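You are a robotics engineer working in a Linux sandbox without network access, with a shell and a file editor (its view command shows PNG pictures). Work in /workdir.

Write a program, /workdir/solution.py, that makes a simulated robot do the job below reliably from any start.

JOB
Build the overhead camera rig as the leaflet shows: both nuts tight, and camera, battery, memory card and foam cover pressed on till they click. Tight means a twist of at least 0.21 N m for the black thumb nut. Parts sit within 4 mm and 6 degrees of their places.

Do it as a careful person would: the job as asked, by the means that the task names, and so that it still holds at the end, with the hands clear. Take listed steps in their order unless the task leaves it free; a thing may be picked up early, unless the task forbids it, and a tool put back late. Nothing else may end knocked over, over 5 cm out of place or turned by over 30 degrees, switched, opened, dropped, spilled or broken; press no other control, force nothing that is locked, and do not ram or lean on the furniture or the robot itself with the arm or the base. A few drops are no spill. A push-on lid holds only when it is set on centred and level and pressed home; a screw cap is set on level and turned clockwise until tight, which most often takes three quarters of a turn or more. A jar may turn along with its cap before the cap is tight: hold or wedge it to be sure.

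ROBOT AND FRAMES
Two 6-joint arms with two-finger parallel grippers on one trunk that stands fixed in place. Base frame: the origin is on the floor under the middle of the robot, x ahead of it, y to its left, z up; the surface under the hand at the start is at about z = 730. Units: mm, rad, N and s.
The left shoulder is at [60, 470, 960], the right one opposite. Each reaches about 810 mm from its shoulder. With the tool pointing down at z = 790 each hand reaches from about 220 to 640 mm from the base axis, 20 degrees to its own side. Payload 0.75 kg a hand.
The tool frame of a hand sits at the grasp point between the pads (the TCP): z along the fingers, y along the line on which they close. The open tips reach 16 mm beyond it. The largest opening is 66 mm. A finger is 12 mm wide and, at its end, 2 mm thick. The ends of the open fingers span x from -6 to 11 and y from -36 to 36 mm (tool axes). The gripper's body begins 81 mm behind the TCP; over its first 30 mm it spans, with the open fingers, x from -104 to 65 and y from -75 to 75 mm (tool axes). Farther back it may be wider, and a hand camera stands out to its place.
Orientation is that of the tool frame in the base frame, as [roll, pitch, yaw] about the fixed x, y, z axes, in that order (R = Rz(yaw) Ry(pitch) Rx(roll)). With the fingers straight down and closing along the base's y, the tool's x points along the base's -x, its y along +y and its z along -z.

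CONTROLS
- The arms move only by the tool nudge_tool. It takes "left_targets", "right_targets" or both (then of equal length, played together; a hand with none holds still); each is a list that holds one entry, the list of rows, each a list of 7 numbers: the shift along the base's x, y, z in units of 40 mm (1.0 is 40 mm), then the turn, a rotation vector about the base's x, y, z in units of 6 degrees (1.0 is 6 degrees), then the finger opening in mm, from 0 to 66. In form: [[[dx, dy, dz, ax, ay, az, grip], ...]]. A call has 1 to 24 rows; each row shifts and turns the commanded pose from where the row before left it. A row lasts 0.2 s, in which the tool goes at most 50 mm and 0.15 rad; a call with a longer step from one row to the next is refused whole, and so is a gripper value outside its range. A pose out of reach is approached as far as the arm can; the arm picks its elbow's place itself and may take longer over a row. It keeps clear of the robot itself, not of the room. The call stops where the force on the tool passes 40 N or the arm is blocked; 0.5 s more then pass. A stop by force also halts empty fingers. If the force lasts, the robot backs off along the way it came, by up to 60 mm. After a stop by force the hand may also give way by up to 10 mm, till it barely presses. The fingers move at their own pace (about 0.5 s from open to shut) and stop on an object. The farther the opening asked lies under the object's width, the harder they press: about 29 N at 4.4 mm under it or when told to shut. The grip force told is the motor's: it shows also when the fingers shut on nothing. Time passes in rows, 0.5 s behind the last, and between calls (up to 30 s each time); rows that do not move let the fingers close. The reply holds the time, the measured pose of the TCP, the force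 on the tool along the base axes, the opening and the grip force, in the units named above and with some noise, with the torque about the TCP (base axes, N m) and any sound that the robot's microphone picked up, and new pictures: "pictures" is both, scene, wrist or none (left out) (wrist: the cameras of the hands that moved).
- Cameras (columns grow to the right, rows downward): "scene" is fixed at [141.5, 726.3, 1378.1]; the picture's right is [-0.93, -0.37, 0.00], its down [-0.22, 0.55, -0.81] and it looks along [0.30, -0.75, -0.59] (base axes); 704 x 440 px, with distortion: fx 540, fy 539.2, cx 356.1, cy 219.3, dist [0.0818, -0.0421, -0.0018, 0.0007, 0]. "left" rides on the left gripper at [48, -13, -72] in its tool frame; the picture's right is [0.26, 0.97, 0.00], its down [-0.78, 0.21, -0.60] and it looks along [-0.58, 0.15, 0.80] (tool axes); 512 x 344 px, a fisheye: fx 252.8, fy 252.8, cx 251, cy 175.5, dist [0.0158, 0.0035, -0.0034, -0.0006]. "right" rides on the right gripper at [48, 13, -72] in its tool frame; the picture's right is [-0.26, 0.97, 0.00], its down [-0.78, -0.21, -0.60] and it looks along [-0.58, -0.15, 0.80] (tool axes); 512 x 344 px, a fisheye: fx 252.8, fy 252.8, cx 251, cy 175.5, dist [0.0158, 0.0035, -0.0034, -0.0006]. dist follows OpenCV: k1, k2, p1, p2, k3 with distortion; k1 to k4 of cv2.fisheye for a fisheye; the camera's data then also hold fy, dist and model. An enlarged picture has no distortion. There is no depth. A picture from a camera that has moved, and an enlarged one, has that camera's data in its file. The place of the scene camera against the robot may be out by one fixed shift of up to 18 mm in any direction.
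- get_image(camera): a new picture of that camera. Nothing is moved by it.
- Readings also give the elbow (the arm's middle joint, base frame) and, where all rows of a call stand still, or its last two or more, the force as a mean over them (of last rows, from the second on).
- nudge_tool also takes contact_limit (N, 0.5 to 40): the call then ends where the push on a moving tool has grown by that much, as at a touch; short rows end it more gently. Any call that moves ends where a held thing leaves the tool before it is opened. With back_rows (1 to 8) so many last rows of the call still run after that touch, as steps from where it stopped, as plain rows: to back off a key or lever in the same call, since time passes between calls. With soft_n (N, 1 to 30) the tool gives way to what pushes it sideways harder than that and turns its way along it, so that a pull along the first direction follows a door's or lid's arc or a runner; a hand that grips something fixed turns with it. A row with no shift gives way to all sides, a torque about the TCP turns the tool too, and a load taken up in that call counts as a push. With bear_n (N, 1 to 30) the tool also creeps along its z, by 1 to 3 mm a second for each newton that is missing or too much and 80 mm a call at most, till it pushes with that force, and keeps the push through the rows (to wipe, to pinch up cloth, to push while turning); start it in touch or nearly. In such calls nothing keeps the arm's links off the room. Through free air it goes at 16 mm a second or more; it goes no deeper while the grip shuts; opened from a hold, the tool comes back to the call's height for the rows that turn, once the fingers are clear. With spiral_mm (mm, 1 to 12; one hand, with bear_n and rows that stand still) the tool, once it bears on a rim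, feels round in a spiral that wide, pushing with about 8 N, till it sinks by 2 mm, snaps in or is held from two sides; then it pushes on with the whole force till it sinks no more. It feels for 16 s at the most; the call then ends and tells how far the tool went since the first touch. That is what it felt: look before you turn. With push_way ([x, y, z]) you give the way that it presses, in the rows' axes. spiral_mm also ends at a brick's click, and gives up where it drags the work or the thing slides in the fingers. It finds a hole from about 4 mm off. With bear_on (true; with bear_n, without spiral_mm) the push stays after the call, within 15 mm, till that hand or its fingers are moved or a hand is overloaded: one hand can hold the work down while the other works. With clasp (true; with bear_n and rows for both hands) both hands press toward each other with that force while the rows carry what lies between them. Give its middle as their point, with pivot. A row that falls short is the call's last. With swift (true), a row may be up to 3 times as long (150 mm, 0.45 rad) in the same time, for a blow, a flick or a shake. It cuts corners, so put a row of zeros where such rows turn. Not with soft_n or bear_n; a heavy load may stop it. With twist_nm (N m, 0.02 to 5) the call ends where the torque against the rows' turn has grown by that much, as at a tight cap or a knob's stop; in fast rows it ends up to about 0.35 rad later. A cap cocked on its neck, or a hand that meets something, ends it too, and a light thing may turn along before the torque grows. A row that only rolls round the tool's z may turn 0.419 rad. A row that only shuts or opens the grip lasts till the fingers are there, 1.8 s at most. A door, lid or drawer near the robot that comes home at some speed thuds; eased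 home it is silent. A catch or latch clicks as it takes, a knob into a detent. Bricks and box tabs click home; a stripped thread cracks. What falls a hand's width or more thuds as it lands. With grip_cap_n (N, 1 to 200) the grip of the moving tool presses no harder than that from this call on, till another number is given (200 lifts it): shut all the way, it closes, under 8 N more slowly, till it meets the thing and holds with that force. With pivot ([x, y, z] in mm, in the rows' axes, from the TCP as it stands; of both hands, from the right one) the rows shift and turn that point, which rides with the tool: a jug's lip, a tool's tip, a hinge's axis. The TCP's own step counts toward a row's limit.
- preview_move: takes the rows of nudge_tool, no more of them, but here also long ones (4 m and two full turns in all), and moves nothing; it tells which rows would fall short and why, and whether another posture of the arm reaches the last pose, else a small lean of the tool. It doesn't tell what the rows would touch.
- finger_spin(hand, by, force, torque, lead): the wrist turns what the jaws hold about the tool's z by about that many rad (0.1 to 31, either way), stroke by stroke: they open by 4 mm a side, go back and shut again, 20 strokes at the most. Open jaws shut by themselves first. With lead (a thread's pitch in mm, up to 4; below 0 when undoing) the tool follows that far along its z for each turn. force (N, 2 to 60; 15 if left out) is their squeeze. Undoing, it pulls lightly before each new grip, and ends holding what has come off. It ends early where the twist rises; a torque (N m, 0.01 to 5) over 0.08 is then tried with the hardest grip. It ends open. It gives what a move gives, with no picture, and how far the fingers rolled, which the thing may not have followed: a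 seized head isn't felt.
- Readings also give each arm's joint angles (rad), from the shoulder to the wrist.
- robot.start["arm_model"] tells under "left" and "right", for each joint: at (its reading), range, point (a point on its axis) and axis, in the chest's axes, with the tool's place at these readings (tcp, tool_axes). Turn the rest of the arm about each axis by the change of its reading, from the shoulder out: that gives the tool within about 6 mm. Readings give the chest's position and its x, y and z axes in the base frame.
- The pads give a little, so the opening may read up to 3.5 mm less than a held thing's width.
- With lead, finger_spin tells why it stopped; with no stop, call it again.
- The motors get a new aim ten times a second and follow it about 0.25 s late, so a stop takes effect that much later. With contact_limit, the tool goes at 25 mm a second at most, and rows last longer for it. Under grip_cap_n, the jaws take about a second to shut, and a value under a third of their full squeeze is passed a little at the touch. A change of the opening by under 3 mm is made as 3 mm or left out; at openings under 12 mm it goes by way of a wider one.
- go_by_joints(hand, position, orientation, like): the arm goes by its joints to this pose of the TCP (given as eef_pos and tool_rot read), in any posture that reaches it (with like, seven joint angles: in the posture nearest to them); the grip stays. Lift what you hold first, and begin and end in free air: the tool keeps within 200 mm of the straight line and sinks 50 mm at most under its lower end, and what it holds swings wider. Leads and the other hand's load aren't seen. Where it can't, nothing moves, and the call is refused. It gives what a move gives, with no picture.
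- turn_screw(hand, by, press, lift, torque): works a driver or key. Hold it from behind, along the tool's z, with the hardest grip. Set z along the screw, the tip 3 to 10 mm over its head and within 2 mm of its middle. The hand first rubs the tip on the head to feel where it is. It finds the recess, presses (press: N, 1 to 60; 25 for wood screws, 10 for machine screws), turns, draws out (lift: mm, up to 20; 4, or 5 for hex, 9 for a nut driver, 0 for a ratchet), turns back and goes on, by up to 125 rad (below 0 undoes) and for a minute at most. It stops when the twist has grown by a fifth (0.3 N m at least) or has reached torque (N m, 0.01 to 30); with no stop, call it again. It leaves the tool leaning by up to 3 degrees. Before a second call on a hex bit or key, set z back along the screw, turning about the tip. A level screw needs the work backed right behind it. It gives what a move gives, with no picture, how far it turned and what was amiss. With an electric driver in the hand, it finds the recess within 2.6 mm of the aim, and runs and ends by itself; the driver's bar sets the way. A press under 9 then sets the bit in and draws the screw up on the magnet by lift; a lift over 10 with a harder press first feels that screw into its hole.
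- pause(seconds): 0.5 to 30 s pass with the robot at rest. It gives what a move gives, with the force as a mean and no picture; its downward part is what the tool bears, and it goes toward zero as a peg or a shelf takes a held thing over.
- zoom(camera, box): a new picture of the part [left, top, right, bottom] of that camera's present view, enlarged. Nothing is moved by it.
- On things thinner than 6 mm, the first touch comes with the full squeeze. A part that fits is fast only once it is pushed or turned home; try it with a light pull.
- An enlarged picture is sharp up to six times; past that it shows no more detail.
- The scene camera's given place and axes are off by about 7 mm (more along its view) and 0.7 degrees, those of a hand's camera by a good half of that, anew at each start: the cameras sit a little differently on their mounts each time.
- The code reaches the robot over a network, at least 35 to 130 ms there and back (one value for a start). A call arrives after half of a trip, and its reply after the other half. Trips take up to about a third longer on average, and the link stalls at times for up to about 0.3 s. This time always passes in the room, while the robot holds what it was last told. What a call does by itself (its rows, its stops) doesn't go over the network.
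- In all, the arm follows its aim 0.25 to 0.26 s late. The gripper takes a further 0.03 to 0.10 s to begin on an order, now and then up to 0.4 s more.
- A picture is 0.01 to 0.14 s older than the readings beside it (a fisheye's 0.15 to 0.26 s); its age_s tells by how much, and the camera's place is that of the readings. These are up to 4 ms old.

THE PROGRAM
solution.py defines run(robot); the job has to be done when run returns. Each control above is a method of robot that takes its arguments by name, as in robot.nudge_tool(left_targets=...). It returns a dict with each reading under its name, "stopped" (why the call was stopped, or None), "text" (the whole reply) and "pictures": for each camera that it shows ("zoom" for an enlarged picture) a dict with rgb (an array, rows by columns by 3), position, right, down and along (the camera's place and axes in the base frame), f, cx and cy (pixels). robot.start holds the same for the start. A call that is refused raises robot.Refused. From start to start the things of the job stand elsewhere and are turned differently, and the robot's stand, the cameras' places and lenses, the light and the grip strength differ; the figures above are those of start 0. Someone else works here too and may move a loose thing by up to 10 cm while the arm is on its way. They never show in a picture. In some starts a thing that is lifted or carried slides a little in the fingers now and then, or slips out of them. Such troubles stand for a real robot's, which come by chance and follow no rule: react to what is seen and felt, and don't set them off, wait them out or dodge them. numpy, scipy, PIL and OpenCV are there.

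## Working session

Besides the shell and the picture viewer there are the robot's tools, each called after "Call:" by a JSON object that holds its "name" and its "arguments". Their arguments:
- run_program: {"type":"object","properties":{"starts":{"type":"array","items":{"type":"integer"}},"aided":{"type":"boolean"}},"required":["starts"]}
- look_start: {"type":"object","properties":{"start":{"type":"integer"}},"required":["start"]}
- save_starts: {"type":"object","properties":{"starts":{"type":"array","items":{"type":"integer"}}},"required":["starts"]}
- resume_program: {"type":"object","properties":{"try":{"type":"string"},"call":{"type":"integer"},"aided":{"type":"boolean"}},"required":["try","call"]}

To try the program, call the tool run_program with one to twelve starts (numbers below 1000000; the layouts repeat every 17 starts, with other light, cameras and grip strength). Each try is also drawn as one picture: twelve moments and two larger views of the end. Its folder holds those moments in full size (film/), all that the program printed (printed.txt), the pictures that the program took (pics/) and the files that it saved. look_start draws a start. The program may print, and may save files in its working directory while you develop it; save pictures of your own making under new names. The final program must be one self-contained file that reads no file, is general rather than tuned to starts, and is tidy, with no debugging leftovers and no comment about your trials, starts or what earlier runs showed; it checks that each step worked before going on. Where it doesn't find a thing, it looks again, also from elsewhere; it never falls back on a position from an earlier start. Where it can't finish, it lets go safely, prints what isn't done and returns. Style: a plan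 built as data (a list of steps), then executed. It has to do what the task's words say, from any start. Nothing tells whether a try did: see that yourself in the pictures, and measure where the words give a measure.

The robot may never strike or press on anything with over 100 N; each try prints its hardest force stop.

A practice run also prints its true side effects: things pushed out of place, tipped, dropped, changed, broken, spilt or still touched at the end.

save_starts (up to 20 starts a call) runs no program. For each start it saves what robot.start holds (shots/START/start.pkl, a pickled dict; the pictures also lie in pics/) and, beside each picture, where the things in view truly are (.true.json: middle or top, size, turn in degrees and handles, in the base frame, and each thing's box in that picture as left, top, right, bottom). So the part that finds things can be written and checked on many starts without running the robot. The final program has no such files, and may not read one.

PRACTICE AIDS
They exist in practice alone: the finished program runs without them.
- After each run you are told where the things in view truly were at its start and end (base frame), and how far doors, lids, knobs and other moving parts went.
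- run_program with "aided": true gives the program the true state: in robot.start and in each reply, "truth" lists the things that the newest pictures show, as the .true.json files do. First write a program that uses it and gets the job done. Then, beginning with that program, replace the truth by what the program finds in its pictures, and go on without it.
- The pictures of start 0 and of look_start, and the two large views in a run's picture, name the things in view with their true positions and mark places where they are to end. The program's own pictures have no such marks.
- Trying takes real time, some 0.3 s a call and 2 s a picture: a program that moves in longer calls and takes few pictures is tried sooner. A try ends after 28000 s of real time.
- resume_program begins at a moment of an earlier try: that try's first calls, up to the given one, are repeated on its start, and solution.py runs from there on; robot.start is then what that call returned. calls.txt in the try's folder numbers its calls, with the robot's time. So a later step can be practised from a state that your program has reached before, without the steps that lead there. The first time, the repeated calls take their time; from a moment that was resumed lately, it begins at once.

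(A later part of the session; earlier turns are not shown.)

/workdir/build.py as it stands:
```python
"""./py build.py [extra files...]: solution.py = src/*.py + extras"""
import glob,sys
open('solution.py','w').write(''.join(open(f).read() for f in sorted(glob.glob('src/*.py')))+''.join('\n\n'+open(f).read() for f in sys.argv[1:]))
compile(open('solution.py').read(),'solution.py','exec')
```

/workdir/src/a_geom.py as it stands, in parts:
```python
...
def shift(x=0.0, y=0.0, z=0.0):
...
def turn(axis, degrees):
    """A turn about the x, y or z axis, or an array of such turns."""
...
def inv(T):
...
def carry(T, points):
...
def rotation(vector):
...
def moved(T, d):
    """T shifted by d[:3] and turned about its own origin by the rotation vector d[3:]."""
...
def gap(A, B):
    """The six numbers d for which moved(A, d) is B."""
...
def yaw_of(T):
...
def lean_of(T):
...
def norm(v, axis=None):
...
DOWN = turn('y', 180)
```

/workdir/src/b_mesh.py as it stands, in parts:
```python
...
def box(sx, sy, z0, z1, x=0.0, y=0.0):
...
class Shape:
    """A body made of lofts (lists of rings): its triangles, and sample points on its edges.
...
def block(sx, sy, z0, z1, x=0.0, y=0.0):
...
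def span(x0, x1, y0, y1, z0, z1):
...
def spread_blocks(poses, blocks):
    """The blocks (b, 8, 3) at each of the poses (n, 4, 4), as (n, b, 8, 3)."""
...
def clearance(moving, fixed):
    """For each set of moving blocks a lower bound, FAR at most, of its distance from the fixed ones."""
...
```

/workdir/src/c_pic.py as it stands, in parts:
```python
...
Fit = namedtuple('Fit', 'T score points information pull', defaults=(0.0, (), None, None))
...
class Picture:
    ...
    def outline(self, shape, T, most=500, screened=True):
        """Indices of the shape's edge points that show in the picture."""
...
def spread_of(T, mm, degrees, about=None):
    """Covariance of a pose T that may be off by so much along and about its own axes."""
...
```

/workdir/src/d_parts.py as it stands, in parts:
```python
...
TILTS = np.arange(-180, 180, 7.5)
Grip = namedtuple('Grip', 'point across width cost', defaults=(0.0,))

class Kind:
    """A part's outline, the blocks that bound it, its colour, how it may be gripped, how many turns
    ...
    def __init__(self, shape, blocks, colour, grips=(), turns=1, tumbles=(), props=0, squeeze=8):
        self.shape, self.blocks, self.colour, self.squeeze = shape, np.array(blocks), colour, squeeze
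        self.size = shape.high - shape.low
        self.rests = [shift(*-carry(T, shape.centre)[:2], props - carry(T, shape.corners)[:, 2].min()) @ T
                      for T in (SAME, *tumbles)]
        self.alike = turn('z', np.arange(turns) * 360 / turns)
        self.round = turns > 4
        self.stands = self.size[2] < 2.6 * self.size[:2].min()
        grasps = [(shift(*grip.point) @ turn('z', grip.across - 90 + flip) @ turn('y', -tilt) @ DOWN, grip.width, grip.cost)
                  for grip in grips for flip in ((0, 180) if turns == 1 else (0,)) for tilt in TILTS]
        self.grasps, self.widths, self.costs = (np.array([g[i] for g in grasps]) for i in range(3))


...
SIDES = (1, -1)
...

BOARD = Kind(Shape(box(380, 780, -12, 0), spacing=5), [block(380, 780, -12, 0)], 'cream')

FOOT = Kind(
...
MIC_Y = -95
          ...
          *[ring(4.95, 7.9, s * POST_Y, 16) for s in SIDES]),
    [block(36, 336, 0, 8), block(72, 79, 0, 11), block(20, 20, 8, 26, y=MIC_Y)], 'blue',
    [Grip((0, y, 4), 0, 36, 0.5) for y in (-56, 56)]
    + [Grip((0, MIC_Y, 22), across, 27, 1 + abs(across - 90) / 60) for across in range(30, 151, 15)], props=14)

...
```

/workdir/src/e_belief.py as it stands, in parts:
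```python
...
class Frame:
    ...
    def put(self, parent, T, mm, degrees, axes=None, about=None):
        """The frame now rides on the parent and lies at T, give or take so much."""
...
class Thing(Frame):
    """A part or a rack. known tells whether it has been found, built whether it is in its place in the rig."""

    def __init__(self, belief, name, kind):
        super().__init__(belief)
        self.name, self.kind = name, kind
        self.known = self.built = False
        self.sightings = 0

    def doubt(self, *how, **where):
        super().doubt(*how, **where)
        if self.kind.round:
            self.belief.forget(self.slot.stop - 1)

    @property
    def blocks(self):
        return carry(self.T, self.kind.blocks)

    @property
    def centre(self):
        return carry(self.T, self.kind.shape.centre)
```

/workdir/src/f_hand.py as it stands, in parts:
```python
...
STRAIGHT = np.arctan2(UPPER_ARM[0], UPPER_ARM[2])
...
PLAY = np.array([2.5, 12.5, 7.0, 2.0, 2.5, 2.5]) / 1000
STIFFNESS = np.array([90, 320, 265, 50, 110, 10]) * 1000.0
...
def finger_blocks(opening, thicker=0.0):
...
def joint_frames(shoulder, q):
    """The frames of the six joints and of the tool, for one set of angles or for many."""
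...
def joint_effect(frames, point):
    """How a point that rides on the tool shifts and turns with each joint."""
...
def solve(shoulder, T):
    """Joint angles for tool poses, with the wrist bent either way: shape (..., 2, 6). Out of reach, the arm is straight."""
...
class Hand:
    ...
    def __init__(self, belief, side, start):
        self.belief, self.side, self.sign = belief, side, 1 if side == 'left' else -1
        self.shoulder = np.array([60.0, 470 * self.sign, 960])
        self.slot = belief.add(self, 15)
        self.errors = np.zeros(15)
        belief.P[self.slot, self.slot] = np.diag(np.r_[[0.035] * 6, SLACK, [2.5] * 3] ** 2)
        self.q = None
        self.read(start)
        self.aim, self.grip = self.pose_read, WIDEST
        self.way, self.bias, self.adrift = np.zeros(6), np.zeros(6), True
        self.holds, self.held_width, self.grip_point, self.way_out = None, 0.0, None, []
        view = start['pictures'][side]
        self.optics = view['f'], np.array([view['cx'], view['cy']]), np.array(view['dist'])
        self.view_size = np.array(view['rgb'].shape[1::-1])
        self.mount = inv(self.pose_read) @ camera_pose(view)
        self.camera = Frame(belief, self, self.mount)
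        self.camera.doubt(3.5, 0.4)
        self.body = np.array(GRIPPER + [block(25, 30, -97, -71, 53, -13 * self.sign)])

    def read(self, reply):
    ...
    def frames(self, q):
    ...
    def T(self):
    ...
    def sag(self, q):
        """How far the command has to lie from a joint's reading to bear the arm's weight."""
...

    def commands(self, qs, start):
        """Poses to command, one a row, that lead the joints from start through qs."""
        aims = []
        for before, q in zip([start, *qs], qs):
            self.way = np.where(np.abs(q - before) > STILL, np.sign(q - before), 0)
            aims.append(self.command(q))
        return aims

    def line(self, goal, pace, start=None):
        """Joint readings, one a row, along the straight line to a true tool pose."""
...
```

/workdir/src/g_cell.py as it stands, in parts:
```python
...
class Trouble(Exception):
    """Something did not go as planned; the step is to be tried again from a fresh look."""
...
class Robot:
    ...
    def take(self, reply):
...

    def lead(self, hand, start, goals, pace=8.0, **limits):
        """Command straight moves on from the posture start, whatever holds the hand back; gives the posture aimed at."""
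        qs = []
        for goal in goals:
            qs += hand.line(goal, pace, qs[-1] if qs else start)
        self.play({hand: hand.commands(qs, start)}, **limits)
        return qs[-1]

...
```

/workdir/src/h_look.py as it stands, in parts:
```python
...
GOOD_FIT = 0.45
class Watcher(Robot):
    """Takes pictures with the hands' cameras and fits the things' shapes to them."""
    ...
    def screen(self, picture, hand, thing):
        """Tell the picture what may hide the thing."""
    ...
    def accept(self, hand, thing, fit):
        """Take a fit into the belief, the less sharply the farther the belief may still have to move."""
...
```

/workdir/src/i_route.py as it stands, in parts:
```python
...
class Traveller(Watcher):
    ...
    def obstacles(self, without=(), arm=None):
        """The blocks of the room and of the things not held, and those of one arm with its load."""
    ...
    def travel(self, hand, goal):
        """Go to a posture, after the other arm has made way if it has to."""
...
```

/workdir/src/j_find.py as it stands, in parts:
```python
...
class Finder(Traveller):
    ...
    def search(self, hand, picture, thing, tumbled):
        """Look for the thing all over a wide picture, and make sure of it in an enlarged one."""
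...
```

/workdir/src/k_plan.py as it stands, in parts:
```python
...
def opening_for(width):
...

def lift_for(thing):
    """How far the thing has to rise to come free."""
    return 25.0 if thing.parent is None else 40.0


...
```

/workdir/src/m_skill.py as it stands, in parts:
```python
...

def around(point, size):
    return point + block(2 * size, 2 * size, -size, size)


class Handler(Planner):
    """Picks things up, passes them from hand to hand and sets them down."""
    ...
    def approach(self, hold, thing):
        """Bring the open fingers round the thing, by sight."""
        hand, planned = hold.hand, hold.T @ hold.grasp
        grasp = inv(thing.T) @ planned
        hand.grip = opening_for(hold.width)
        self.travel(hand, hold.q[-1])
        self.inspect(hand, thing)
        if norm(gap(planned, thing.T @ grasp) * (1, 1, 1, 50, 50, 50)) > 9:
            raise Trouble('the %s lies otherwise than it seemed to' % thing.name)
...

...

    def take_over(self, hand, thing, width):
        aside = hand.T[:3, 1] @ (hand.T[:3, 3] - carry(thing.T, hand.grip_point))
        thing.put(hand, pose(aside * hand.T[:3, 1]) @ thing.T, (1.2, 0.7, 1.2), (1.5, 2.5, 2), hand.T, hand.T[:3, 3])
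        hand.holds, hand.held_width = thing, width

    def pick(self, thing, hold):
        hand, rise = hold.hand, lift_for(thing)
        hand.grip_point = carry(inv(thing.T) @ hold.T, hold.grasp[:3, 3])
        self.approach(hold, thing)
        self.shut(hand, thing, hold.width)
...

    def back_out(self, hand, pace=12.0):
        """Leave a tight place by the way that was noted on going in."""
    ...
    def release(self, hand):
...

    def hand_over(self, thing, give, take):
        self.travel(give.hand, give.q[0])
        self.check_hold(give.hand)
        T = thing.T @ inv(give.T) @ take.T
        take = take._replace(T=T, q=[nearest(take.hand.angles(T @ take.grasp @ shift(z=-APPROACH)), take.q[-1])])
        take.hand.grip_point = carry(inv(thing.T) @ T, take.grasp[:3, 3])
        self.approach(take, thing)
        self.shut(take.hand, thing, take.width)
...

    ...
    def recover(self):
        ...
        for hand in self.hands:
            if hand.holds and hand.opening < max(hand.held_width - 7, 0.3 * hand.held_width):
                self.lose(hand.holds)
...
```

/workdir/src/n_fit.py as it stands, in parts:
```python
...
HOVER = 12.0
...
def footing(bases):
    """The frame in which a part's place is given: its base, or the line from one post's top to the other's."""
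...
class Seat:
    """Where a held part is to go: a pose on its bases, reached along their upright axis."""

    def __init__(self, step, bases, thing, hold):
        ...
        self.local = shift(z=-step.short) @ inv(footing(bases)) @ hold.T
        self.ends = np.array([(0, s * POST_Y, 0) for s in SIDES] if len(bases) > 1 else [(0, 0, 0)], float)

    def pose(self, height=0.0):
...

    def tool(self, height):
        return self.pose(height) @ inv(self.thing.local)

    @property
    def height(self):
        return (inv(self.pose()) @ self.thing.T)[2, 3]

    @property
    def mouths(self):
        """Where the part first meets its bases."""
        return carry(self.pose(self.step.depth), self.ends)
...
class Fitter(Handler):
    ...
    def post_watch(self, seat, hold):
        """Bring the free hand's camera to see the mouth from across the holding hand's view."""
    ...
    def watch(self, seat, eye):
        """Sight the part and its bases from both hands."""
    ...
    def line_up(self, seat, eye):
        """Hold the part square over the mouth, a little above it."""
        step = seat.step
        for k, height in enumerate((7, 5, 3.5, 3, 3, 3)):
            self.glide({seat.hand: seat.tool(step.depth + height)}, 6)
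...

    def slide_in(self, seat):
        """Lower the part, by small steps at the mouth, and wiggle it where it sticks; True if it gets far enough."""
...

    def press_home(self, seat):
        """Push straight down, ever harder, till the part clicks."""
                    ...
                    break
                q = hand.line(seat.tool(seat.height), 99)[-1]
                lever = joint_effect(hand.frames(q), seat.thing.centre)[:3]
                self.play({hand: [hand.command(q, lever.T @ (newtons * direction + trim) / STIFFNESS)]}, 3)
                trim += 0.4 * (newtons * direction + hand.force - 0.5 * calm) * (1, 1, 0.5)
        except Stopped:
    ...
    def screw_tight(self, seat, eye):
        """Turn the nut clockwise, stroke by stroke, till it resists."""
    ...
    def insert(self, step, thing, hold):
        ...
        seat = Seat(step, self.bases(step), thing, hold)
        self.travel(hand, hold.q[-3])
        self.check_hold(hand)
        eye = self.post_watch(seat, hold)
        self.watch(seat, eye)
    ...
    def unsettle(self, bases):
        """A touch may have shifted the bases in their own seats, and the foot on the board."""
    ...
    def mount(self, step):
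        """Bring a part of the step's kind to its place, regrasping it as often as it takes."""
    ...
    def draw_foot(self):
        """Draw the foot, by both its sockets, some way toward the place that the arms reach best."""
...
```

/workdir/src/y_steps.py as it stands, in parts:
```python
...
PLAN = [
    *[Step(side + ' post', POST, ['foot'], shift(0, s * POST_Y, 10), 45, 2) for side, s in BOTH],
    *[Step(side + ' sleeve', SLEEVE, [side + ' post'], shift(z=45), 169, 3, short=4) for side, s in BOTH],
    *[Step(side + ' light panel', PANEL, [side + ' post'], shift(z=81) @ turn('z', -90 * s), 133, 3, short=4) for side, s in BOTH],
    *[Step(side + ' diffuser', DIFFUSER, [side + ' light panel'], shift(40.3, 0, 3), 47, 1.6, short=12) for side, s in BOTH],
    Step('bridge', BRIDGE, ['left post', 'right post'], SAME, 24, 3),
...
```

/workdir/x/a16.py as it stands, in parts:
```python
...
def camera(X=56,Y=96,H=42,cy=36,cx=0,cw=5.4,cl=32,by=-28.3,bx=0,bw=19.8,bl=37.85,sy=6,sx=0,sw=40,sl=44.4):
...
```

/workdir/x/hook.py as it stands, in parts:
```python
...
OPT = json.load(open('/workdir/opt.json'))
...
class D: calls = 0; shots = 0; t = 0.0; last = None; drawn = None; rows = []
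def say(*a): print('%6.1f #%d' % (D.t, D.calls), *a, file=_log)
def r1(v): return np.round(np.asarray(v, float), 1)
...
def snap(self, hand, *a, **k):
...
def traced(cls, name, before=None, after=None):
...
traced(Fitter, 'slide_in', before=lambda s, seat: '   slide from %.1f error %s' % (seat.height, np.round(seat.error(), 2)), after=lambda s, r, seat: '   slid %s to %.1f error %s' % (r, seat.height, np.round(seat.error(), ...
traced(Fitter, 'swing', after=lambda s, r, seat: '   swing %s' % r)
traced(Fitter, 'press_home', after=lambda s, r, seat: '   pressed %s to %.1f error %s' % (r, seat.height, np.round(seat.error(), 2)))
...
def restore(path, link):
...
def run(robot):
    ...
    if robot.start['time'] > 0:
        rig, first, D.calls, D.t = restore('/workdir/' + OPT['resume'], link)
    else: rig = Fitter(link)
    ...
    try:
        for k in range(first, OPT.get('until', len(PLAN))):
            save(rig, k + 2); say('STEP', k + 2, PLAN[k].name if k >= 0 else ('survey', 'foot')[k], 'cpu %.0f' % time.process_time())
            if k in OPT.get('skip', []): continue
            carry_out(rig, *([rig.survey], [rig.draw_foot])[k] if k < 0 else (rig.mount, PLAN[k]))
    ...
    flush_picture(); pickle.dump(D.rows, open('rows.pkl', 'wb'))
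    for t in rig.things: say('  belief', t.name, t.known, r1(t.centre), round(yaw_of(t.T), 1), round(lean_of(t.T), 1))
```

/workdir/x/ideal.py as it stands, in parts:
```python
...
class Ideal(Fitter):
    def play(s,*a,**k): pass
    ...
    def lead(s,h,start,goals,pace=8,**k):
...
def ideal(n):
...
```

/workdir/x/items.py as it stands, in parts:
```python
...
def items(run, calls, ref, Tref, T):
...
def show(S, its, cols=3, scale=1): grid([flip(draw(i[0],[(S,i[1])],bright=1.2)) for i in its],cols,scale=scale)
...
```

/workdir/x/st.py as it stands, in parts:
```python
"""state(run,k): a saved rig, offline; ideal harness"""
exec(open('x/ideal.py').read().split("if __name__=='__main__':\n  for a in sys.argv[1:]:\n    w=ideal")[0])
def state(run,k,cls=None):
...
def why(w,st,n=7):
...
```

```bash
cd /workdir && cat > x/ed1.py <<'EOF'
import re
def sub(path, old, new, count=1):
    s=open(path).read()
    assert s.count(old)>=1, (path, old)
    assert count!=1 or s.count(old)==1, ('many', path, old)
    open(path,'w').write(s.replace(old,new))
def method(path, name, new):
    """replace a method or function by name"""
    s=open(path).read()
    m=re.search(r'^( *)def %s\(.*?(?=^\1(?:def |@)|^class |^# ---|^def |^[A-Z_]+ = |\Z)'%name, s, re.S|re.M)
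    assert m,(path,name)
    tail=m.group(0)[len(m.group(0).rstrip('\n')):]
    open(path,'w').write(s[:m.start()]+new.strip('\n')+tail+s[m.end():])
EOF
cat > x/ed2.py <<'EOF'
exec(open('x/ed1.py').read())
sub('src/d_parts.py', "BOARD = Kind(Shape(box(380, 780, -12, 0), spacing=5), [block(380, 780, -12, 0)], 'cream')",
"""BOARD = Kind(Shape(box(380, 780, -12, 0), spacing=5),
             [block(380, 780, -12, 0), block(8, 100, 0, 14, -95)] + [block(56, 16, 0, 14, -95, s * 124) for s in SIDES], 'cream')""")
sub('src/d_parts.py', """    [block(36, 336, 0, 8), block(72, 79, 0, 11), block(20, 20, 8, 26, y=MIC_Y)], 'blue',
    [Grip((0, y, 4), 0, 36, 0.5) for y in (-56, 56)]
    + [Grip((0, MIC_Y, 22), across, 27, 1 + abs(across - 90) / 60) for across in range(30, 151, 15)], props=14)""",
"""    [span(-36, -24, -39.5, 39.5, 0, 8), span(24, 36, -39.5, 39.5, 0, 11), block(20, 20, 8, 26, y=MIC_Y)]
    + [block(*size, y=s * y) for size, y in (((36, 129, 0, 8), 103.5), ((48, 17, 0, 8), 31), ((48, 4, 8, 11), 31.5)) for s in SIDES],
    'blue', [Grip((-29.3, -2, z), 0, 13.5, cost) for z, cost in ((6, 0), (10, 0.3))], props=14)""")
sub('src/f_hand.py', "self.holds, self.held_width, self.grip_point, self.way_out = None, 0.0, None, []", "self.holds, self.held_width, self.grasp, self.way_out = None, 0.0, None, []")
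method('src/f_hand.py','command','''
    def command(self, q, push=None):
        """The pose to command so that the joints go to q in spite of sag and friction, and push with a force at a point."""
        angles = q + self.sag(q) + PLAY * self.way + self.bias
        if push is not None:
            angles += push[0] @ joint_effect(self.frames(q), push[1])[:3] / STIFFNESS
        angles[2] = max(angles[2], STRAIGHT + 0.06)
        return joint_frames(self.shoulder, angles)[-1]
''')
sub('src/f_hand.py',"def commands(self, qs, start):","def commands(self, qs, start, push=None):")
sub('src/f_hand.py',"aims.append(self.command(q))","aims.append(self.command(q, push))")
sub('src/f_hand.py',"""    @property
    def blocks(self):
        return self.blocks_at""","""    @property
    def gripping(self):
        return self.opening > max(self.held_width - 7, 0.3 * self.held_width)

    @property
    def blocks(self):
        return self.blocks_at""")
sub('src/g_cell.py',"def lead(self, hand, start, goals, pace=8.0, **limits):","def lead(self, hand, start, goals, pace=8.0, push=None, **limits):")
sub('src/g_cell.py',"hand.commands(qs, start)}, **limits)","hand.commands(qs, start, push)}, **limits)")
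sub('src/e_belief.py','''    """A part or a rack. known tells whether it has been found, built whether it is in its place in the rig."""
''','''    """A part or a rack. known tells whether it has been found, built whether it is in its place in the rig,
    and lift how far it has to rise to come free."""

    lift = 40.0
''')
method('src/k_plan.py','lift_for','''
def lift_for(thing):
    return 25.0 if thing.parent is None else thing.lift
''')
method('src/h_look.py','sight','''
    def match(self, hand, picture, thing):
        """Fit the thing near where it is believed to be; None if too little of it would show."""
        self.screen(picture, hand, thing)
        prior = inv(hand.camera.T) @ thing.T
        if len(picture.outline(thing.kind.shape, prior, 60)) < 25:
            return None
        spread = self.belief.spread(thing, hand.camera)
        spread += spread_of(prior, 0.4, 0.3, carry(prior, thing.kind.shape.centre))
        fit = picture.fit(thing.kind.shape, prior, 2 * spread)
        off = gap(prior, fit.T)
        return Fit(prior) if len(fit.points) < 20 or off @ np.linalg.solve(spread, off) > 45 else fit

    def sight(self, hand, picture, thing):
        """True if the thing is seen near where it is believed to be, False if it is missing, None if it would not show."""
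        fit = self.match(hand, picture, thing)
        if fit is not None and fit.score > GOOD_FIT:
            self.accept(hand, thing, fit)
        return fit and bool(fit.score > GOOD_FIT)
''')
method('src/m_skill.py','check_hold','''
    def square_up(self, hand, local, mm, degrees):
        """What the fingers grip is square and centred between them, but may slide and swivel there by about so much."""
        tool, across = inv(local), hand.grasp[:3, 1]
        tool = pose(tool[:3, 3] - across * (across @ (tool[:3, 3] - hand.grasp[:3, 3])),
                    rotation(np.cross(tool[:3, 1], across)) @ tool[:3, :3])
        hand.holds.put(hand, hand.T @ inv(tool), (mm, 0.35, mm), (0.5, degrees, 0.5), hand.T, hand.T[:3, 3])

    def check_hold(self, hand):
        """Make sure that the thing is still in the fingers, and find how it sits there; True if it has barely moved."""
        thing, before = hand.holds, hand.holds.local
        if not hand.gripping:
            raise Trouble('the %s has slipped out' % thing.name)
        picture, best = self.snap(hand, thing.blocks.reshape(-1, 3), 20), (GOOD_FIT - 0.1, None)
        for swivel, mm, degrees, penalty in SLIPS:
            if swivel and best[0] > 0.6:
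                break
            self.square_up(hand, turn('y', swivel) @ before, mm, degrees)
            fit = self.match(hand, picture, thing)
            if fit is not None and fit.score - penalty > best[0]:
                best = fit.score - penalty, fit, (turn('y', swivel) @ before, mm, degrees)
        if best[1] is None:
            self.square_up(hand, before, 3, 5)
            raise Trouble('the %s does not show in the fingers' % thing.name)
        self.square_up(hand, *best[2])
        self.accept(hand, thing, best[1])
        return norm(gap(inv(before), inv(thing.local)) * (1, 1, 1, 40, 40, 40)) < 5
''')
sub('src/m_skill.py','def around(point, size):','''# How a thing may have moved in the fingers: a swivel, give or take so many mm and degrees, and how unlikely that is.
SLIPS = [(0, 1.2, 2.5, 0.0), (0, 4, 7, 0.05)] + [(s * a, 4, 6, 0.12) for a in (15, 30, 45, 60, 80) for s in SIDES]


def around(point, size):''')
method('src/m_skill.py','take_over','''
    def take_over(self, hold, thing):
        hand = hold.hand
        hand.holds, hand.held_width, hand.grasp = thing, hold.width, inv(thing.T) @ hold.T @ hold.grasp
        self.square_up(hand, inv(hand.T) @ thing.T, 1.2, 2.5)
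''')
sub('src/m_skill.py','''        hand, planned = hold.hand, hold.T @ hold.grasp
        grasp = inv(thing.T) @ planned
        hand.grip = opening_for(hold.width)
''','''        hand, planned = hold.hand, hold.T @ hold.grasp
        grasp = hand.grasp = inv(thing.T) @ planned
        hand.grip = opening_for(hold.width)
''')
method('src/m_skill.py','take_over','''
    def take_over(self, hand, thing, width):
        hand.holds, hand.held_width = thing, width
        self.square_up(hand, inv(hand.T) @ thing.T, 1.2, 2.5)
''')
sub('src/m_skill.py',"        hand.grip_point = carry(inv(thing.T) @ hold.T, hold.grasp[:3, 3])\n","")
sub('src/m_skill.py',"        take.hand.grip_point = carry(inv(thing.T) @ T, take.grasp[:3, 3])\n","")
sub('src/m_skill.py',"if hand.holds and hand.opening < max(hand.held_width - 7, 0.3 * hand.held_width):","if hand.holds and not hand.gripping:")
sub('src/m_skill.py','''        self.travel(give.hand, give.q[0])
        self.check_hold(give.hand)
''','''        self.bring(give.hand, give.q[0])
''')
sub('src/m_skill.py','''        self.travel(hand, hold.q[-3])
        self.check_hold(hand)
''','''        self.bring(hand, hold.q[-3])
''')
sub('src/m_skill.py','''    def hand_over(self, thing, give, take):''','''    def bring(self, hand, q):
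        self.travel(hand, q)
        if not self.check_hold(hand):
            raise Trouble('the %s has moved in the fingers' % hand.holds.name)

    def hand_over(self, thing, give, take):''')

sub('src/n_fit.py','''        self.ends = np''','''        self.drift = np.zeros(2)
        self.ends = np''')
sub('src/n_fit.py',"        return self.pose(height) @ inv(self.thing.local)","        return shift(*self.drift) @ self.pose(height) @ inv(self.thing.local)")
sub('src/n_fit.py','''        step = seat.step
        for k, height''','''        step, seat.drift = seat.step, np.zeros(2)
        for k, height''')
method('src/n_fit.py','slide_in','''
    def lowest(self, seat):
        """How low the part can be brought before the fingers, once open, would touch something."""
        hand, heights = seat.hand, np.arange(seat.step.short, -3.1, -1)
        tools = np.array([seat.tool(height) for height in heights])
        room = clearance(spread_blocks(tools, finger_blocks(opening_for(hand.held_width))), self.obstacles())
        return heights[np.minimum.accumulate(room) > 0.5].min(initial=seat.step.short)

    def wiggle(self, seat):
        """Bear lightly on the part where it sticks and move it round in a spiral; True if it sinks."""
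        hand, stuck = seat.hand, seat.height
        push = np.array([0, 0, -3.5]), seat.pose(stuck)[:3, 3]
        turns = np.arange(7) * 2 * np.pi / 7
        for radius in (1.5, 2.7, 4):
            self.lead(hand, hand.q, [shift(radius * np.cos(a), radius * np.sin(a)) @ seat.tool(stuck) for a in turns]
                      + [seat.tool(stuck)], push=push)
            if seat.height < stuck - 2:
                return True
        return False

    def slide_in(self, seat):
        """Lower the part, by small steps at the mouth, and wiggle it where it sticks; True if it gets far enough."""
        hand, step = seat.hand, seat.step
        q, height, snags = hand.q, seat.height, 0
        low = self.lowest(seat)
        enough = max(low, 0) + step.catch
        while height > low and (step.finish == 'rest' or seat.height > enough):
            height = max(height - (3.5 if height > step.depth - 10 else 20), low)
            q = self.lead(hand, q, [seat.tool(height)])
            if seat.height < step.depth - 8:
                seat.drift = 0.6 * (seat.thing.T - seat.pose(seat.height))[:2, 3]
            if seat.height > enough and (seat.height > height + 4 or height == low):
                snags += 1
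                if snags > 3 or not self.wiggle(seat):
                    return False
                q, height = hand.q, seat.height
        return seat.height < enough
''')
sub('src/n_fit.py','''                q = hand.line(seat.tool(seat.height), 99)[-1]
                lever = joint_effect(hand.frames(q), seat.thing.centre)[:3]
                self.play({hand: [hand.command(q, lever.T @ (newtons * direction + trim) / STIFFNESS)]}, 3)
''','''                q = hand.line(seat.tool(seat.height), 99)[-1]
                self.play({hand: [hand.command(q, (newtons * direction + trim, seat.thing.centre))]}, 3)
''')
method('src/n_fit.py','insert','''
    def check_seat(self, step, thing, lookers):
        """Make sure by sight that the part that was let go sits in its place."""
        bases = self.bases(step)
        seat = footing(bases) @ step.place
        pictures = [(hand, self.snap(hand, carry(seat, thing.kind.shape.corners), 20)) for hand in lookers]
        worth = {}
        for height in (0, 5, 10, 15, 21, 28):
            thing.put(bases[0], shift(z=height) @ seat, (0.6, 0.6, 1), 1.5)
            fits = filter(None, (self.match(hand, picture, thing) for hand, picture in pictures))
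            worth[height] = np.mean([fit.score for fit in fits] or [0]) - 0.1 * (height > 0)
        height = max(worth, key=worth.get)
        thing.put(bases[0], shift(z=height) @ seat, (0.6, 0.6, 1), 1.5)
        for hand, picture in pictures:
            for seen in (thing, *bases):
                self.sight(hand, picture, seen)
        return worth

    def insert(self, step, thing, hold):
        hand = hold.hand
        seat = Seat(step, self.bases(step), thing, hold)
        self.bring(hand, hold.q[-3])
        eye = self.post_watch(seat, hold)
        self.watch(seat, eye)
        for _ in range(5):
            self.line_up(seat, eye)
            hand.way_out, self.heard = [seat.tool(step.depth + HOVER)], ''
            done = self.slide_in(seat) and (step.finish != 'click' or self.press_home(seat))
            self.unsettle(seat.bases)
            if done:
                break
            self.back_out(hand)
            self.check_hold(hand)
            self.watch(seat, eye)
        else:
            raise Trouble('the %s does not go in' % thing.name)
        if step.finish == 'screw' and not self.screw_tight(seat, eye):
            raise Trouble('the %s does not get tight' % step.name)
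        thing.put(seat.bases[0], footing(seat.bases) @ step.place, (0.6, 0.6, 4), 1.5)
        thing.name, thing.built = step.name, True
        self.built[step.name] = thing
        self.release(hand)
        self.unsettle(seat.bases)
        self.check_seat(step, thing, list(filter(None, (hand, eye))))
''')
sub('x/hook.py',"traced(Fitter, 'swing',","""traced(Fitter, 'check_seat', after=lambda s, r, *a: '   seat worth %s %s' % ({k: round(float(v), 2) for k, v in r.items()}, '; '.join(getattr(D.drawn[0], 'notes', []))))
traced(Fitter, 'lowest', after=lambda s, r, *a: '   lowest %s' % r)
_ch = Handler.check_hold
def check_hold(self, hand):
    before = hand.holds.local; D.scores = []
    try: return _ch(self, hand)
    finally:
        if D.drawn and D.scores:
            f = max(D.scores, key=lambda f: f.score)
            if len(f.points): D.drawn[1].append((f.points, f.score > GOOD_FIT))
        say('    hold', hand.side[0], 'open %.1f' % hand.opening, ' '.join('%.2f' % f.score for f in D.scores), 'moved', r1(gap(before, hand.holds.local)[3:] * 57), r1(gap(inv(before), inv(hand.holds.local))[:3]))
Handler.check_hold = check_hold
_match = Watcher.match
def match(self, *a):
    f = _match(self, *a)
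    if f is not None and hasattr(D, 'scores'): D.scores.append(f)
    return f
Watcher.match = match
traced(Fitter, 'swing',""")
sub('x/ideal.py',"    def press_home","    def check_hold(s,h): return True\n    def check_seat(s,*a): return True\n    def press_home")
EOF
./py x/ed2.py && ./py build.py && cat > x/p1.py <<'EOF'
exec(open('x/st.py').read())
w=state(29,10)
why(w,PLAN[8],12)
EOF
./py x/p1.py
```

```text
bridge at [365.73 -69.97 755.94] -1 seat [514.14 -72.34 943.01] near [('board', array([95., -1.]))]
  left firsts -2,10,180/-15/1.8 -2,10,180/-23/1.8 -2,10,180/-30/2.0 -2,10,0/15/2.1 -2,10,180/-37/2.3 -2,10,180/-8/2.3 -2,10,0/8/2.4 -2,10,0/23/2.5 -2,6,180/-15/2.8 -2,6,180/-8/3.0 -2,6,0/8/3.2 -2,10,0/30/3.4 (12)
  left lasts   (0)
  right firsts -2,10,180/0/1.3 -2,10,0/0/1.3 -2,10,180/-8/1.4 -2,10,0/-8/1.4 -2,10,0/8/1.5 -2,10,180/8/1.5 -2,10,180/-15/1.5 -2,6,180/0/1.6 -2,10,0/-15/1.6 -2,6,0/0/1.6 -2,10,180/-23/1.8 -2,10,0/15/1.9 (27)
  right lasts  -2,6,0/-23/0.2 -2,6,180/15/0.4 -2,6,0/-15/0.4 -2,10,180/30/0.5 -2,10,180/23/0.5 -2,10,0/-23/0.5 -2,10,0/-30/0.7 -2,10,180/15/0.7 -2,10,0/-15/0.7 (9)
```

```bash
cd /workdir && cat > x/ed2.py <<'EOF'
exec(open('x/ed1.py').read())
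sub('src/d_parts.py',"Grip = namedtuple('Grip', 'point across width cost', defaults=(0.0,))","""# Where the fingers meet a part, the heading along which they close, its width there, how poor a grip that is,
# and how far the TCP stays behind that point.
Grip = namedtuple('Grip', 'point across width cost behind', defaults=(0.0, 0.0))""")
sub('src/d_parts.py',"""        grasps = [(shift(*grip.point) @ turn('z', grip.across - 90 + flip) @ turn('y', -tilt) @ DOWN, grip.width, grip.cost)
                  for grip""","""        grasps = [(shift(*grip.point) @ turn('z', grip.across - 90 + flip) @ turn('y', -tilt) @ shift(z=grip.behind) @ DOWN,
                   grip.width, grip.cost) for grip""")
sub('src/d_parts.py',"[Grip((-29.3, -2, z), 0, 13.5, cost) for z, cost in ((6, 0), (10, 0.3))]","[Grip((-29.3, -2, 4), 0, 13.5, cost, behind) for behind, cost in ((4, 0), (8, 0.3), (11, 0.8))]")
EOF
./py x/ed2.py && ./py build.py && ./py x/p1.py && (./py x/ideal.py 0 1 2 3 4 5 6 7 8 > v/a.txt & ./py x/ideal.py 9 10 11 12 13 14 15 16 > v/b.txt; wait); cat v/a.txt v/b.txt | sed -E 's/\| lp:.*\| b:/| b:/' | cut -c1-330
```

```text
bridge at [365.73 -69.97 755.94] -1 seat [514.14 -72.34 943.01] near [('board', array([95., -1.]))]
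  left firsts 0,12,180/-15/1.5 1,11,180/-23/1.6 0,12,0/15/1.7 2,14,180/-23/1.8 2,11,180/-30/1.8 1,15,180/-15/1.8 3,14,180/-30/1.9 1,15,0/15/1.9 -1,8,180/-15/2.0 2,14,0/23/2.0 1,11,0/23/2.0 -1,12,180/-8/2.1 (24)
  left lasts   (0)
  right firsts -2,12,180/0/1.1 -2,12,0/0/1.1 -1,12,180/-8/1.2 -2,8,180/0/1.2 -3,12,0/-8/1.2 -2,8,0/0/1.2 -1,12,0/8/1.3 -3,12,180/8/1.3 0,12,180/-15/1.3 -4,12,0/-15/1.4 -1,8,180/-8/1.4 -2,15,180/0/1.4 (50)
  right lasts  -4,8,180/23/0.2 -4,8,0/-23/0.2 -3,8,180/15/0.4 -3,8,0/-15/0.4 -4,7,0/-30/0.5 -5,11,180/23/0.5 -5,11,0/-23/0.5 -6,11,0/-30/0.7 -4,12,180/15/0.7 -4,12,0/-15/0.7 -7,14,180/30/1.0 -6,14,180/23/1.0 (16)
0 cpu 11s rows 1575 foot [506. -33.]->[506. -33.] | b:r-52 c0.4 | m:r30 c0.1 | fc:r-37 c0.1
1 cpu 10s rows 1328 foot [513.  -7.]->[485. -35.] | b:r-52 c0.3 | m:r30 c0.1 | fc:r-37 c0.1
2 cpu 6s rows 688 foot [610. -53.]->[570. -53.] | b:[no way is seen to bring the bridge to it] [no way is seen to bring the bridge to it] [no way is seen to bring the bridge to it] LOST
3 cpu 9s rows 1463 foot [518. -70.]->[518. -70.] | b:r68 c0.7 | m:r23 c0.1 | fc:r-37 c0.1
4 cpu 15s rows 1486 foot [568. -20.]->[529. -30.] | b:r68 c0.7 | m:r30 c0.1 | fc:r-45 c0.2
5 cpu 10s rows 1446 foot [518. -70.]->[518. -70.] | b:r68 c0.7 | m:r23 c0.1 | fc:r-37 c0.1
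6 cpu 9s rows 1405 foot [518. -20.]->[497. -41.] | b:r-52 c0.3 | m:r23 c0.1 | fc:r-37 c0.1
7 cpu 7s rows 1328 foot [518. -70.]->[518. -70.] | b:r68 c0.7 | m:r23 c0.1 | fc:r-37 c0.1
8 cpu 11s rows 1541 foot [568. -20.]->[529. -30.] | b:r68 c0.7 | m:r30 c0.1 | fc:r-45 c0.2
9 cpu 11s rows 1470 foot [568. -20.]->[529. -30.] | b:r68 c0.7 | m:r30 c0.1 | fc:r-45 c0.2
10 cpu 14s rows 1591 foot [559. -20.]->[520. -30.] | b:r68 c0.7 | m:r30 c0.1 | fc:r-45 c0.1
11 cpu 7s rows 1406 foot [568. -12.]->[533. -32.] | b:r68 c0.7 | m:r30 c0.1 | fc:r-37 c0.2
12 cpu 11s rows 1592 foot [568. -20.]->[529. -30.] | b:r68 c0.7 | m:r30 c0.1 | fc:r-45 c0.2
13 cpu 9s rows 1395 foot [564. -63.]->[524. -63.] | b:r68 c0.7 | m:r23 c0.1 | fc:r-45 c0.1
14 cpu 8s rows 1387 foot [568. -20.]->[529. -30.] | b:r68 c0.7 | m:r30 c0.1 | fc:r-45 c0.2
15 cpu 10s rows 1336 foot [576. -67.]->[536. -67.] | b:r68 c0.7 | m:r30 c0.1 | fc:r-37 c0.1
16 cpu 8s rows 1404 foot [564. -24.]->[525. -34.] | b:r68 c0.7 | m:r30 c0.1 | fc:r-45 c0.2
```

```bash
cd /workdir && cat v/a.txt v/b.txt | sed -E 's/ cpu.*\| rd:[^|]*\|//' | cut -c1-170; cat > x/p1.py <<'EOF'
exec(open('x/st.py').read())
w=ideal(2); w.draw_foot()
for st in PLAN[:8]: w.mount(st)
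why(w,PLAN[8],12)
EOF
./py x/p1.py
```

```text
0 b:r-23 c0.5 | ln:r60 c1.3 swing[6, -30] | rn:r-45 c0.3 swing[42, -48] | l:r-60 c0.4 | c:r45 c0.3 | mc:r68 c0.7 | b:r-52 c0.4 | m:r30 c0.1 | fc:r-37 c0.1
1 b:r-23 c0.2 | ln:r53 c1.5 swing[18, -30] | rn:r-15 c0.5 swing[60, -48] | l:r-37 c2.3 | c:r-30 c0.4 | mc:r-52 c0.5 | b:r-52 c0.3 | m:r30 c0.1 | fc:r-37 c0.1
2 b:[no way is seen to bring the bridge to it] [no way is seen to bring the bridge to it] [no way is seen to bring the bridge to it] LOST
3 b:r-23 c0.3 | ln:l-45 c0.4 swing[30, -36] | rn:r-37 c0.4 swing[42, -54] | l:r-52 c0.5 | c:r-37 c0.3 | mc:r60 c0.8 | b:r68 c0.7 | m:r23 c0.1 | fc:r-37 c0.1
4 b:r-30 c0.6 | ln:r-37 _ l-37 c0.4 swing[18, -30] | rn:r-45 c0.3 swing[36, -54] | l:r-45 c0.9 | c:r45 c0.6 | mc:r68 c0.8 | b:r68 c0.7 | m:r30 c0.1 | fc:r-45 c0.2
5 b:r-23 c0.3 | ln:l-45 c0.4 swing[30, -36] | rn:r-37 c0.4 swing[42, -54] | l:r-52 c0.5 | c:r45 c0.3 | mc:r60 c0.8 | b:r68 c0.7 | m:r23 c0.1 | fc:r-37 c0.1
6 b:r-23 c0.3 | ln:r53 c1.6 swing[18, -30] | rn:r-37 c0.4 swing[48, -48] | l:r-37 c2.4 | c:r-30 c0.6 | mc:r-52 c0.5 | b:r-52 c0.3 | m:r23 c0.1 | fc:r-37 c0.1
7 b:r-23 c0.3 | ln:r53 c1.4 swing[36, -24] | rn:r-23 c0.5 swing[54, -54] | l:r-52 c0.5 | c:r-37 c0.3 | mc:r60 c0.8 | b:r68 c0.7 | m:r23 c0.1 | fc:r-37 c0.1
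8 b:r-30 c0.6 | ln:r-37 _ l-37 c0.4 swing[18, -30] | rn:r-15 c0.7 swing[42, -48] | l:r75 c0.8 | c:r0 _ r45 c0.6 | mc:r68 c0.8 | b:r68 c0.7 | m:r30 c0.1 | fc:r-45 c0.2
9 b:r-30 c0.6 | ln:l-45 c0.4 swing[30, -42] | rn:r-45 c0.3 swing[36, -48] | l:r75 c0.8 | c:r45 c0.6 | mc:r68 c0.8 | b:r68 c0.7 | m:r30 c0.1 | fc:r-45 c0.2
10 b:r-30 c0.5 | ln:r-37 _ l-37 c0.4 swing[30, -42] | rn:r-45 c0.3 swing[42, -48] | l:r-37 _ r-60 c0.7 | c:r-8 _ r45 c0.4 | mc:r68 c0.7 | b:r68 c0.7 | m:r30 c0.1 | fc:r-4
11 b:r-30 c0.7 | ln:l-45 c0.4 swing[18, -36] | rn:r-45 c0.3 swing[30, -54] | l:r-45 c0.9 | c:r45 c0.5 | mc:r68 c0.8 | b:r68 c0.7 | m:r30 c0.1 | fc:r-37 c0.2
12 b:r-30 c0.6 | ln:r-30 _ l-37 c0.4 swing[24, -30] | rn:r-15 c0.7 swing[42, -48] | l:r-52 c0.6 | c:r0 _ r45 c0.6 | mc:r68 c0.8 | b:r68 c0.7 | m:r30 c0.1 | fc:r-45 c0.2
13 b:r-23 c0.3 | ln:r53 c2.9 swing[12, -18] | rn:r-37 c0.4 swing[54, -48] | l:r-45 c0.7 | c:r-37 c0.3 | mc:r68 c0.7 | b:r68 c0.7 | m:r23 c0.1 | fc:r-45 c0.1
14 b:r-30 c0.6 | ln:l-45 c0.4 swing[30, -42] | rn:r8 c0.9 swing[60, -60] | l:r60 _ r-60 c0.7 | c:r45 c0.6 | mc:r68 c0.8 | b:r68 c0.7 | m:r30 c0.1 | fc:r-45 c0.2
15 b:r-23 c0.4 | ln:r-37 _ l-37 c0.5 swing[18, -30] | rn:r-37 c0.4 swing[48, -48] | l:r-52 c0.5 | c:r-37 c0.4 | mc:r68 c0.7 | b:r68 c0.7 | m:r30 c0.1 | fc:r-37 c0.1
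16 b:r-30 c0.5 | ln:r60 c1.5 swing[24, -12] | rn:r-37 c0.4 swing[48, -36] | l:r-60 c0.7 | c:r0 _ r45 c0.5 | mc:r68 c0.7 | b:r68 c0.7 | m:r30 c0.1 | fc:r-45 c0.2
bridge at [460. -56. 756.] 1 seat [570.  -53.  941.5] near [('board', array([95.,  2.]))]
  left firsts 3,14,180/-30/2.2 2,14,180/-23/2.4 1,11,180/-23/2.4 2,11,180/-30/2.4 5,13,180/-37/2.4 2,14,0/23/2.7 3,10,180/-37/2.9 3,14,0/30/3.0 1,11,0/23/3.1 (9)
  left lasts   (0)
  right firsts -2,12,180/0/1.4 -2,12,0/0/1.4 -3,12,0/-8/1.4 -3,12,180/8/1.5 -4,12,0/-15/1.6 -2,15,180/0/1.6 -2,15,0/0/1.6 -3,15,0/-8/1.6 -2,8,180/0/1.7 -2,8,0/0/1.7 -3,15,180/8/1.7 -5,15,0/-15/1.7 (31)
  right lasts   (0)
```

```bash
cd /workdir && echo '{"until": 9, "resume": "runs/029_start3/state/10.pkl"}' > opt.json && ./py build.py x/hook.py
```

```text
(no output)
```

Call:
{"name": "resume_program", "arguments": {"try": "029_start3", "call": 433}}

```text
start 3: the program ran to its end; ended at 498 s after 0 calls; force stops 0; side effects: none; picture: runs/030_start3/film.png
truly, at the start (base frame, mm): rig foot middle [518.0, -70.0, 769.0], turned -90.0 degrees; rig post middle [588.0, 260.0, 854.0], turned -90.0 degrees; spacer sleeve middle [284.0, -42.0, 760.0], turned 157.0 degrees; light panel middle [482.0, 164.0, 767.0], turned 142.0 degrees; diffuser middle [363.0, 281.0, 778.0], turned -90.0 degrees; rig post middle [588.0, 180.0, 854.0], turned -90.0 degrees; spacer sleeve middle [290.0, -98.0, 760.0], turned 158.0 degrees; light panel middle [487.0, 282.0, 767.0], turned -76.0 degrees; diffuser middle [363.0, 231.0, 778.0], turned -90.0 degrees; camera bridge middle [368.0, -70.0, 769.0], turned -90.0 degrees; camera lens middle [482.0, -305.0, 773.0], turned -90.0 degrees; microphone middle [588.0, -310.0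, 784.0], turned -90.0 degrees; black thumb nut middle [297.0, -174.0, 750.0], turned 136.0 degrees; black thumb nut middle [296.0, -320.0, 750.0], turned 163.0 degrees; film camera middle [480.0, -451.0, 763.0], turned 111.0 degrees; camera battery middle [588.0, -410.0, 771.0], turned -90.0 degrees
truly, at the end (base frame, mm): rig foot middle [518.0, -70.0, 769.0], turned -90.0 degrees; rig post middle [518.0, 79.0, 859.0], turned -90.0 degrees; spacer sleeve middle [518.0, 80.0, 815.0], turned 180.0 degrees; light panel middle [518.0, -204.0, 858.0], turned 89.0 degrees; diffuser middle [516.0, 38.0, 868.0], turned -90.0 degrees; rig post middle [518.0, -220.0, 859.0], turned 179.0 degrees; spacer sleeve middle [518.0, -220.0, 815.0], turned -91.0 degrees; light panel middle [517.0, 63.0, 858.0], turned -90.0 degrees; diffuser middle [518.0, -179.0, 868.0], turned -91.0 degrees; camera bridge middle [368.0, -70.0, 769.0], turned -90.0 degrees; camera lens middle [482.0, -305.0, 773.0], turned -90.0 degrees; microphone middle [588.0, -310.0, 784.0], turned -90.0 degrees; black thumb nut middle [297.0, -174.0, 750.0], turned 136.0 degrees; black thumb nut middle [296.0, -320.0, 750.0], turned 163.0 degrees; film camera middle [480.0, -451.0, 763.0], turned 111.0 degrees; camera battery middle [588.0, -410.0, 771.0], turned -90.0 degrees
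```

```bash
cd /workdir && cat runs/030_start3/log.txt | head -30; cat runs/030_start3/printed.txt
```

```text
 498.1 #433 END 12
 498.1 #433   belief board True [461.1 -70.9 735.6] -0.5 0.2
 498.1 #433   belief bridge True [365.7 -70.  768.9] -0.5 0.1
 498.1 #433   belief foot True [515.1 -71.1 770.1] -0.7 0.1
 498.1 #433   belief camera True [ 474.9 -452.7  762.8] -159.1 0.0
 498.1 #433   belief right light panel True [ 513.6 -205.5  858.5] 88.4 1.1
 498.1 #433   belief left light panel True [515.5  61.6 857.8] -91.1 1.5
 498.1 #433   belief lens True [ 478.  -306.1  772.5] -0.5 0.1
 498.1 #433   belief right sleeve True [ 513.2 -222.3  814.6] -0.6 0.5
 498.1 #433   belief left sleeve True [516.2  78.6 815.1] -0.8 1.4
 498.1 #433   belief foam cover True [ 365.6 -446.3  758.7] -0.3 0.2
 498.1 #433   belief nut True [ 293.6 -173.   749.8] -0.2 0.1
 498.1 #433   belief nut True [ 291.7 -319.6  749.5] -0.3 0.1
 498.1 #433   belief post rack True [589.1 216.9 756.4] -0.4 0.2
 498.1 #433   belief left post True [516.   77.9 859.7] -0.9 0.9
 498.1 #433   belief right post True [ 513.3 -221.5  860.3] -1.3 0.3
 498.1 #433   belief diffuser rack True [364.4 252.8 753.6] -1.5 0.2
 498.1 #433   belief left diffuser True [514.5  36.  867.9] -91.3 2.8
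 498.1 #433   belief right diffuser True [ 513.1 -183.5  873.4] 86.2 2.2
 498.1 #433   belief tray True [ 583.8 -362.4  751. ] -0.4 0.2
 498.1 #433   belief microphone True [ 584.  -312.4  784.4] -0.4 0.1
 498.1 #433   belief memory card True [ 583.8 -362.3  766.8] -0.7 0.3
 498.1 #433   belief battery True [ 583.5 -412.6  770.7] -0.3 0.4
```

```bash
cd /workdir && cat > x/ed2.py <<'EOF'
exec(open('x/ed1.py').read())
sub('x/hook.py',"rig, first, D.calls, D.t = restore('/workdir/' + OPT['resume'], link)","rig, first, D.calls, D.t = restore('/workdir/' + OPT['resume'], link); first -= 2")
sub('x/hook.py',"OPT.get('until', len(PLAN))","OPT.get('until', len(PLAN) + 2) - 2")
sub('x/hook.py',"if k in OPT.get('skip', [])","if k + 2 in OPT.get('skip', [])")
sub('x/hook.py',"    for t in rig.things: say(","    for t in rig.things: open('belief.txt', 'a').write('%s %s %s %.1f %.1f\\n' % (t.name, t.known, r1(t.centre), yaw_of(t.T), lean_of(t.T)))\n    for t in []: say(")
EOF
./py x/ed2.py; echo '{"until": 11, "resume": "runs/029_start3/state/10.pkl"}' > opt.json && ./py build.py x/hook.py
```

```text
(no output)
```

Call:
{"name": "resume_program", "arguments": {"try": "029_start3", "call": 433}}

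```text
start 3: the program ran to its end; ended at 531 s after 35 calls; force stops 0; side effects: none; picture: runs/031_start3/film.png
truly, at the start (base frame, mm): rig foot middle [518.0, -70.0, 769.0], turned -90.0 degrees; rig post middle [588.0, 260.0, 854.0], turned -90.0 degrees; spacer sleeve middle [284.0, -42.0, 760.0], turned 157.0 degrees; light panel middle [482.0, 164.0, 767.0], turned 142.0 degrees; diffuser middle [363.0, 281.0, 778.0], turned -90.0 degrees; rig post middle [588.0, 180.0, 854.0], turned -90.0 degrees; spacer sleeve middle [290.0, -98.0, 760.0], turned 158.0 degrees; light panel middle [487.0, 282.0, 767.0], turned -76.0 degrees; diffuser middle [363.0, 231.0, 778.0], turned -90.0 degrees; camera bridge middle [368.0, -70.0, 769.0], turned -90.0 degrees; camera lens middle [482.0, -305.0, 773.0], turned -90.0 degrees; microphone middle [588.0, -310.0, 784.0], turned -90.0 degrees; black thumb nut middle [297.0, -174.0, 750.0], turned 136.0 degrees; black thumb nut middle [296.0, -320.0, 750.0], turned 163.0 degrees; film camera middle [480.0, -451.0, 763.0], turned 111.0 degrees; camera battery middle [588.0, -410.0, 771.0], turned -90.0 degrees
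truly, at the end (base frame, mm): rig foot middle [518.0, -70.0, 769.0], turned -90.0 degrees; rig post middle [518.0, 80.0, 859.0], turned -90.0 degrees; spacer sleeve middle [518.0, 80.0, 815.0], turned -180.0 degrees; light panel middle [518.0, -204.0, 858.0], turned 89.0 degrees; diffuser middle [517.0, 38.0, 869.0], turned -90.0 degrees; rig post middle [518.0, -220.0, 859.0], turned 179.0 degrees; spacer sleeve middle [518.0, -220.0, 815.0], turned -91.0 degrees; light panel middle [518.0, 64.0, 858.0], turned -90.0 degrees; diffuser middle [518.0, -179.0, 869.0], turned -91.0 degrees; camera bridge middle [518.0, -71.0, 955.0], turned -90.0 degrees; camera lens middle [482.0, -305.0, 773.0], turned -90.0 degrees; microphone middle [588.0, -310.0, 784.0], turned -90.0 degrees; black thumb nut middle [297.0, -174.0, 750.0], turned 136.0 degrees; black thumb nut middle [296.0, -320.0, 750.0], turned 163.0 degrees; film camera middle [480.0, -451.0, 763.0], turned 111.0 degrees; foam cover middle [371.0, -446.0, 761.0], turned 4.0 degrees
```

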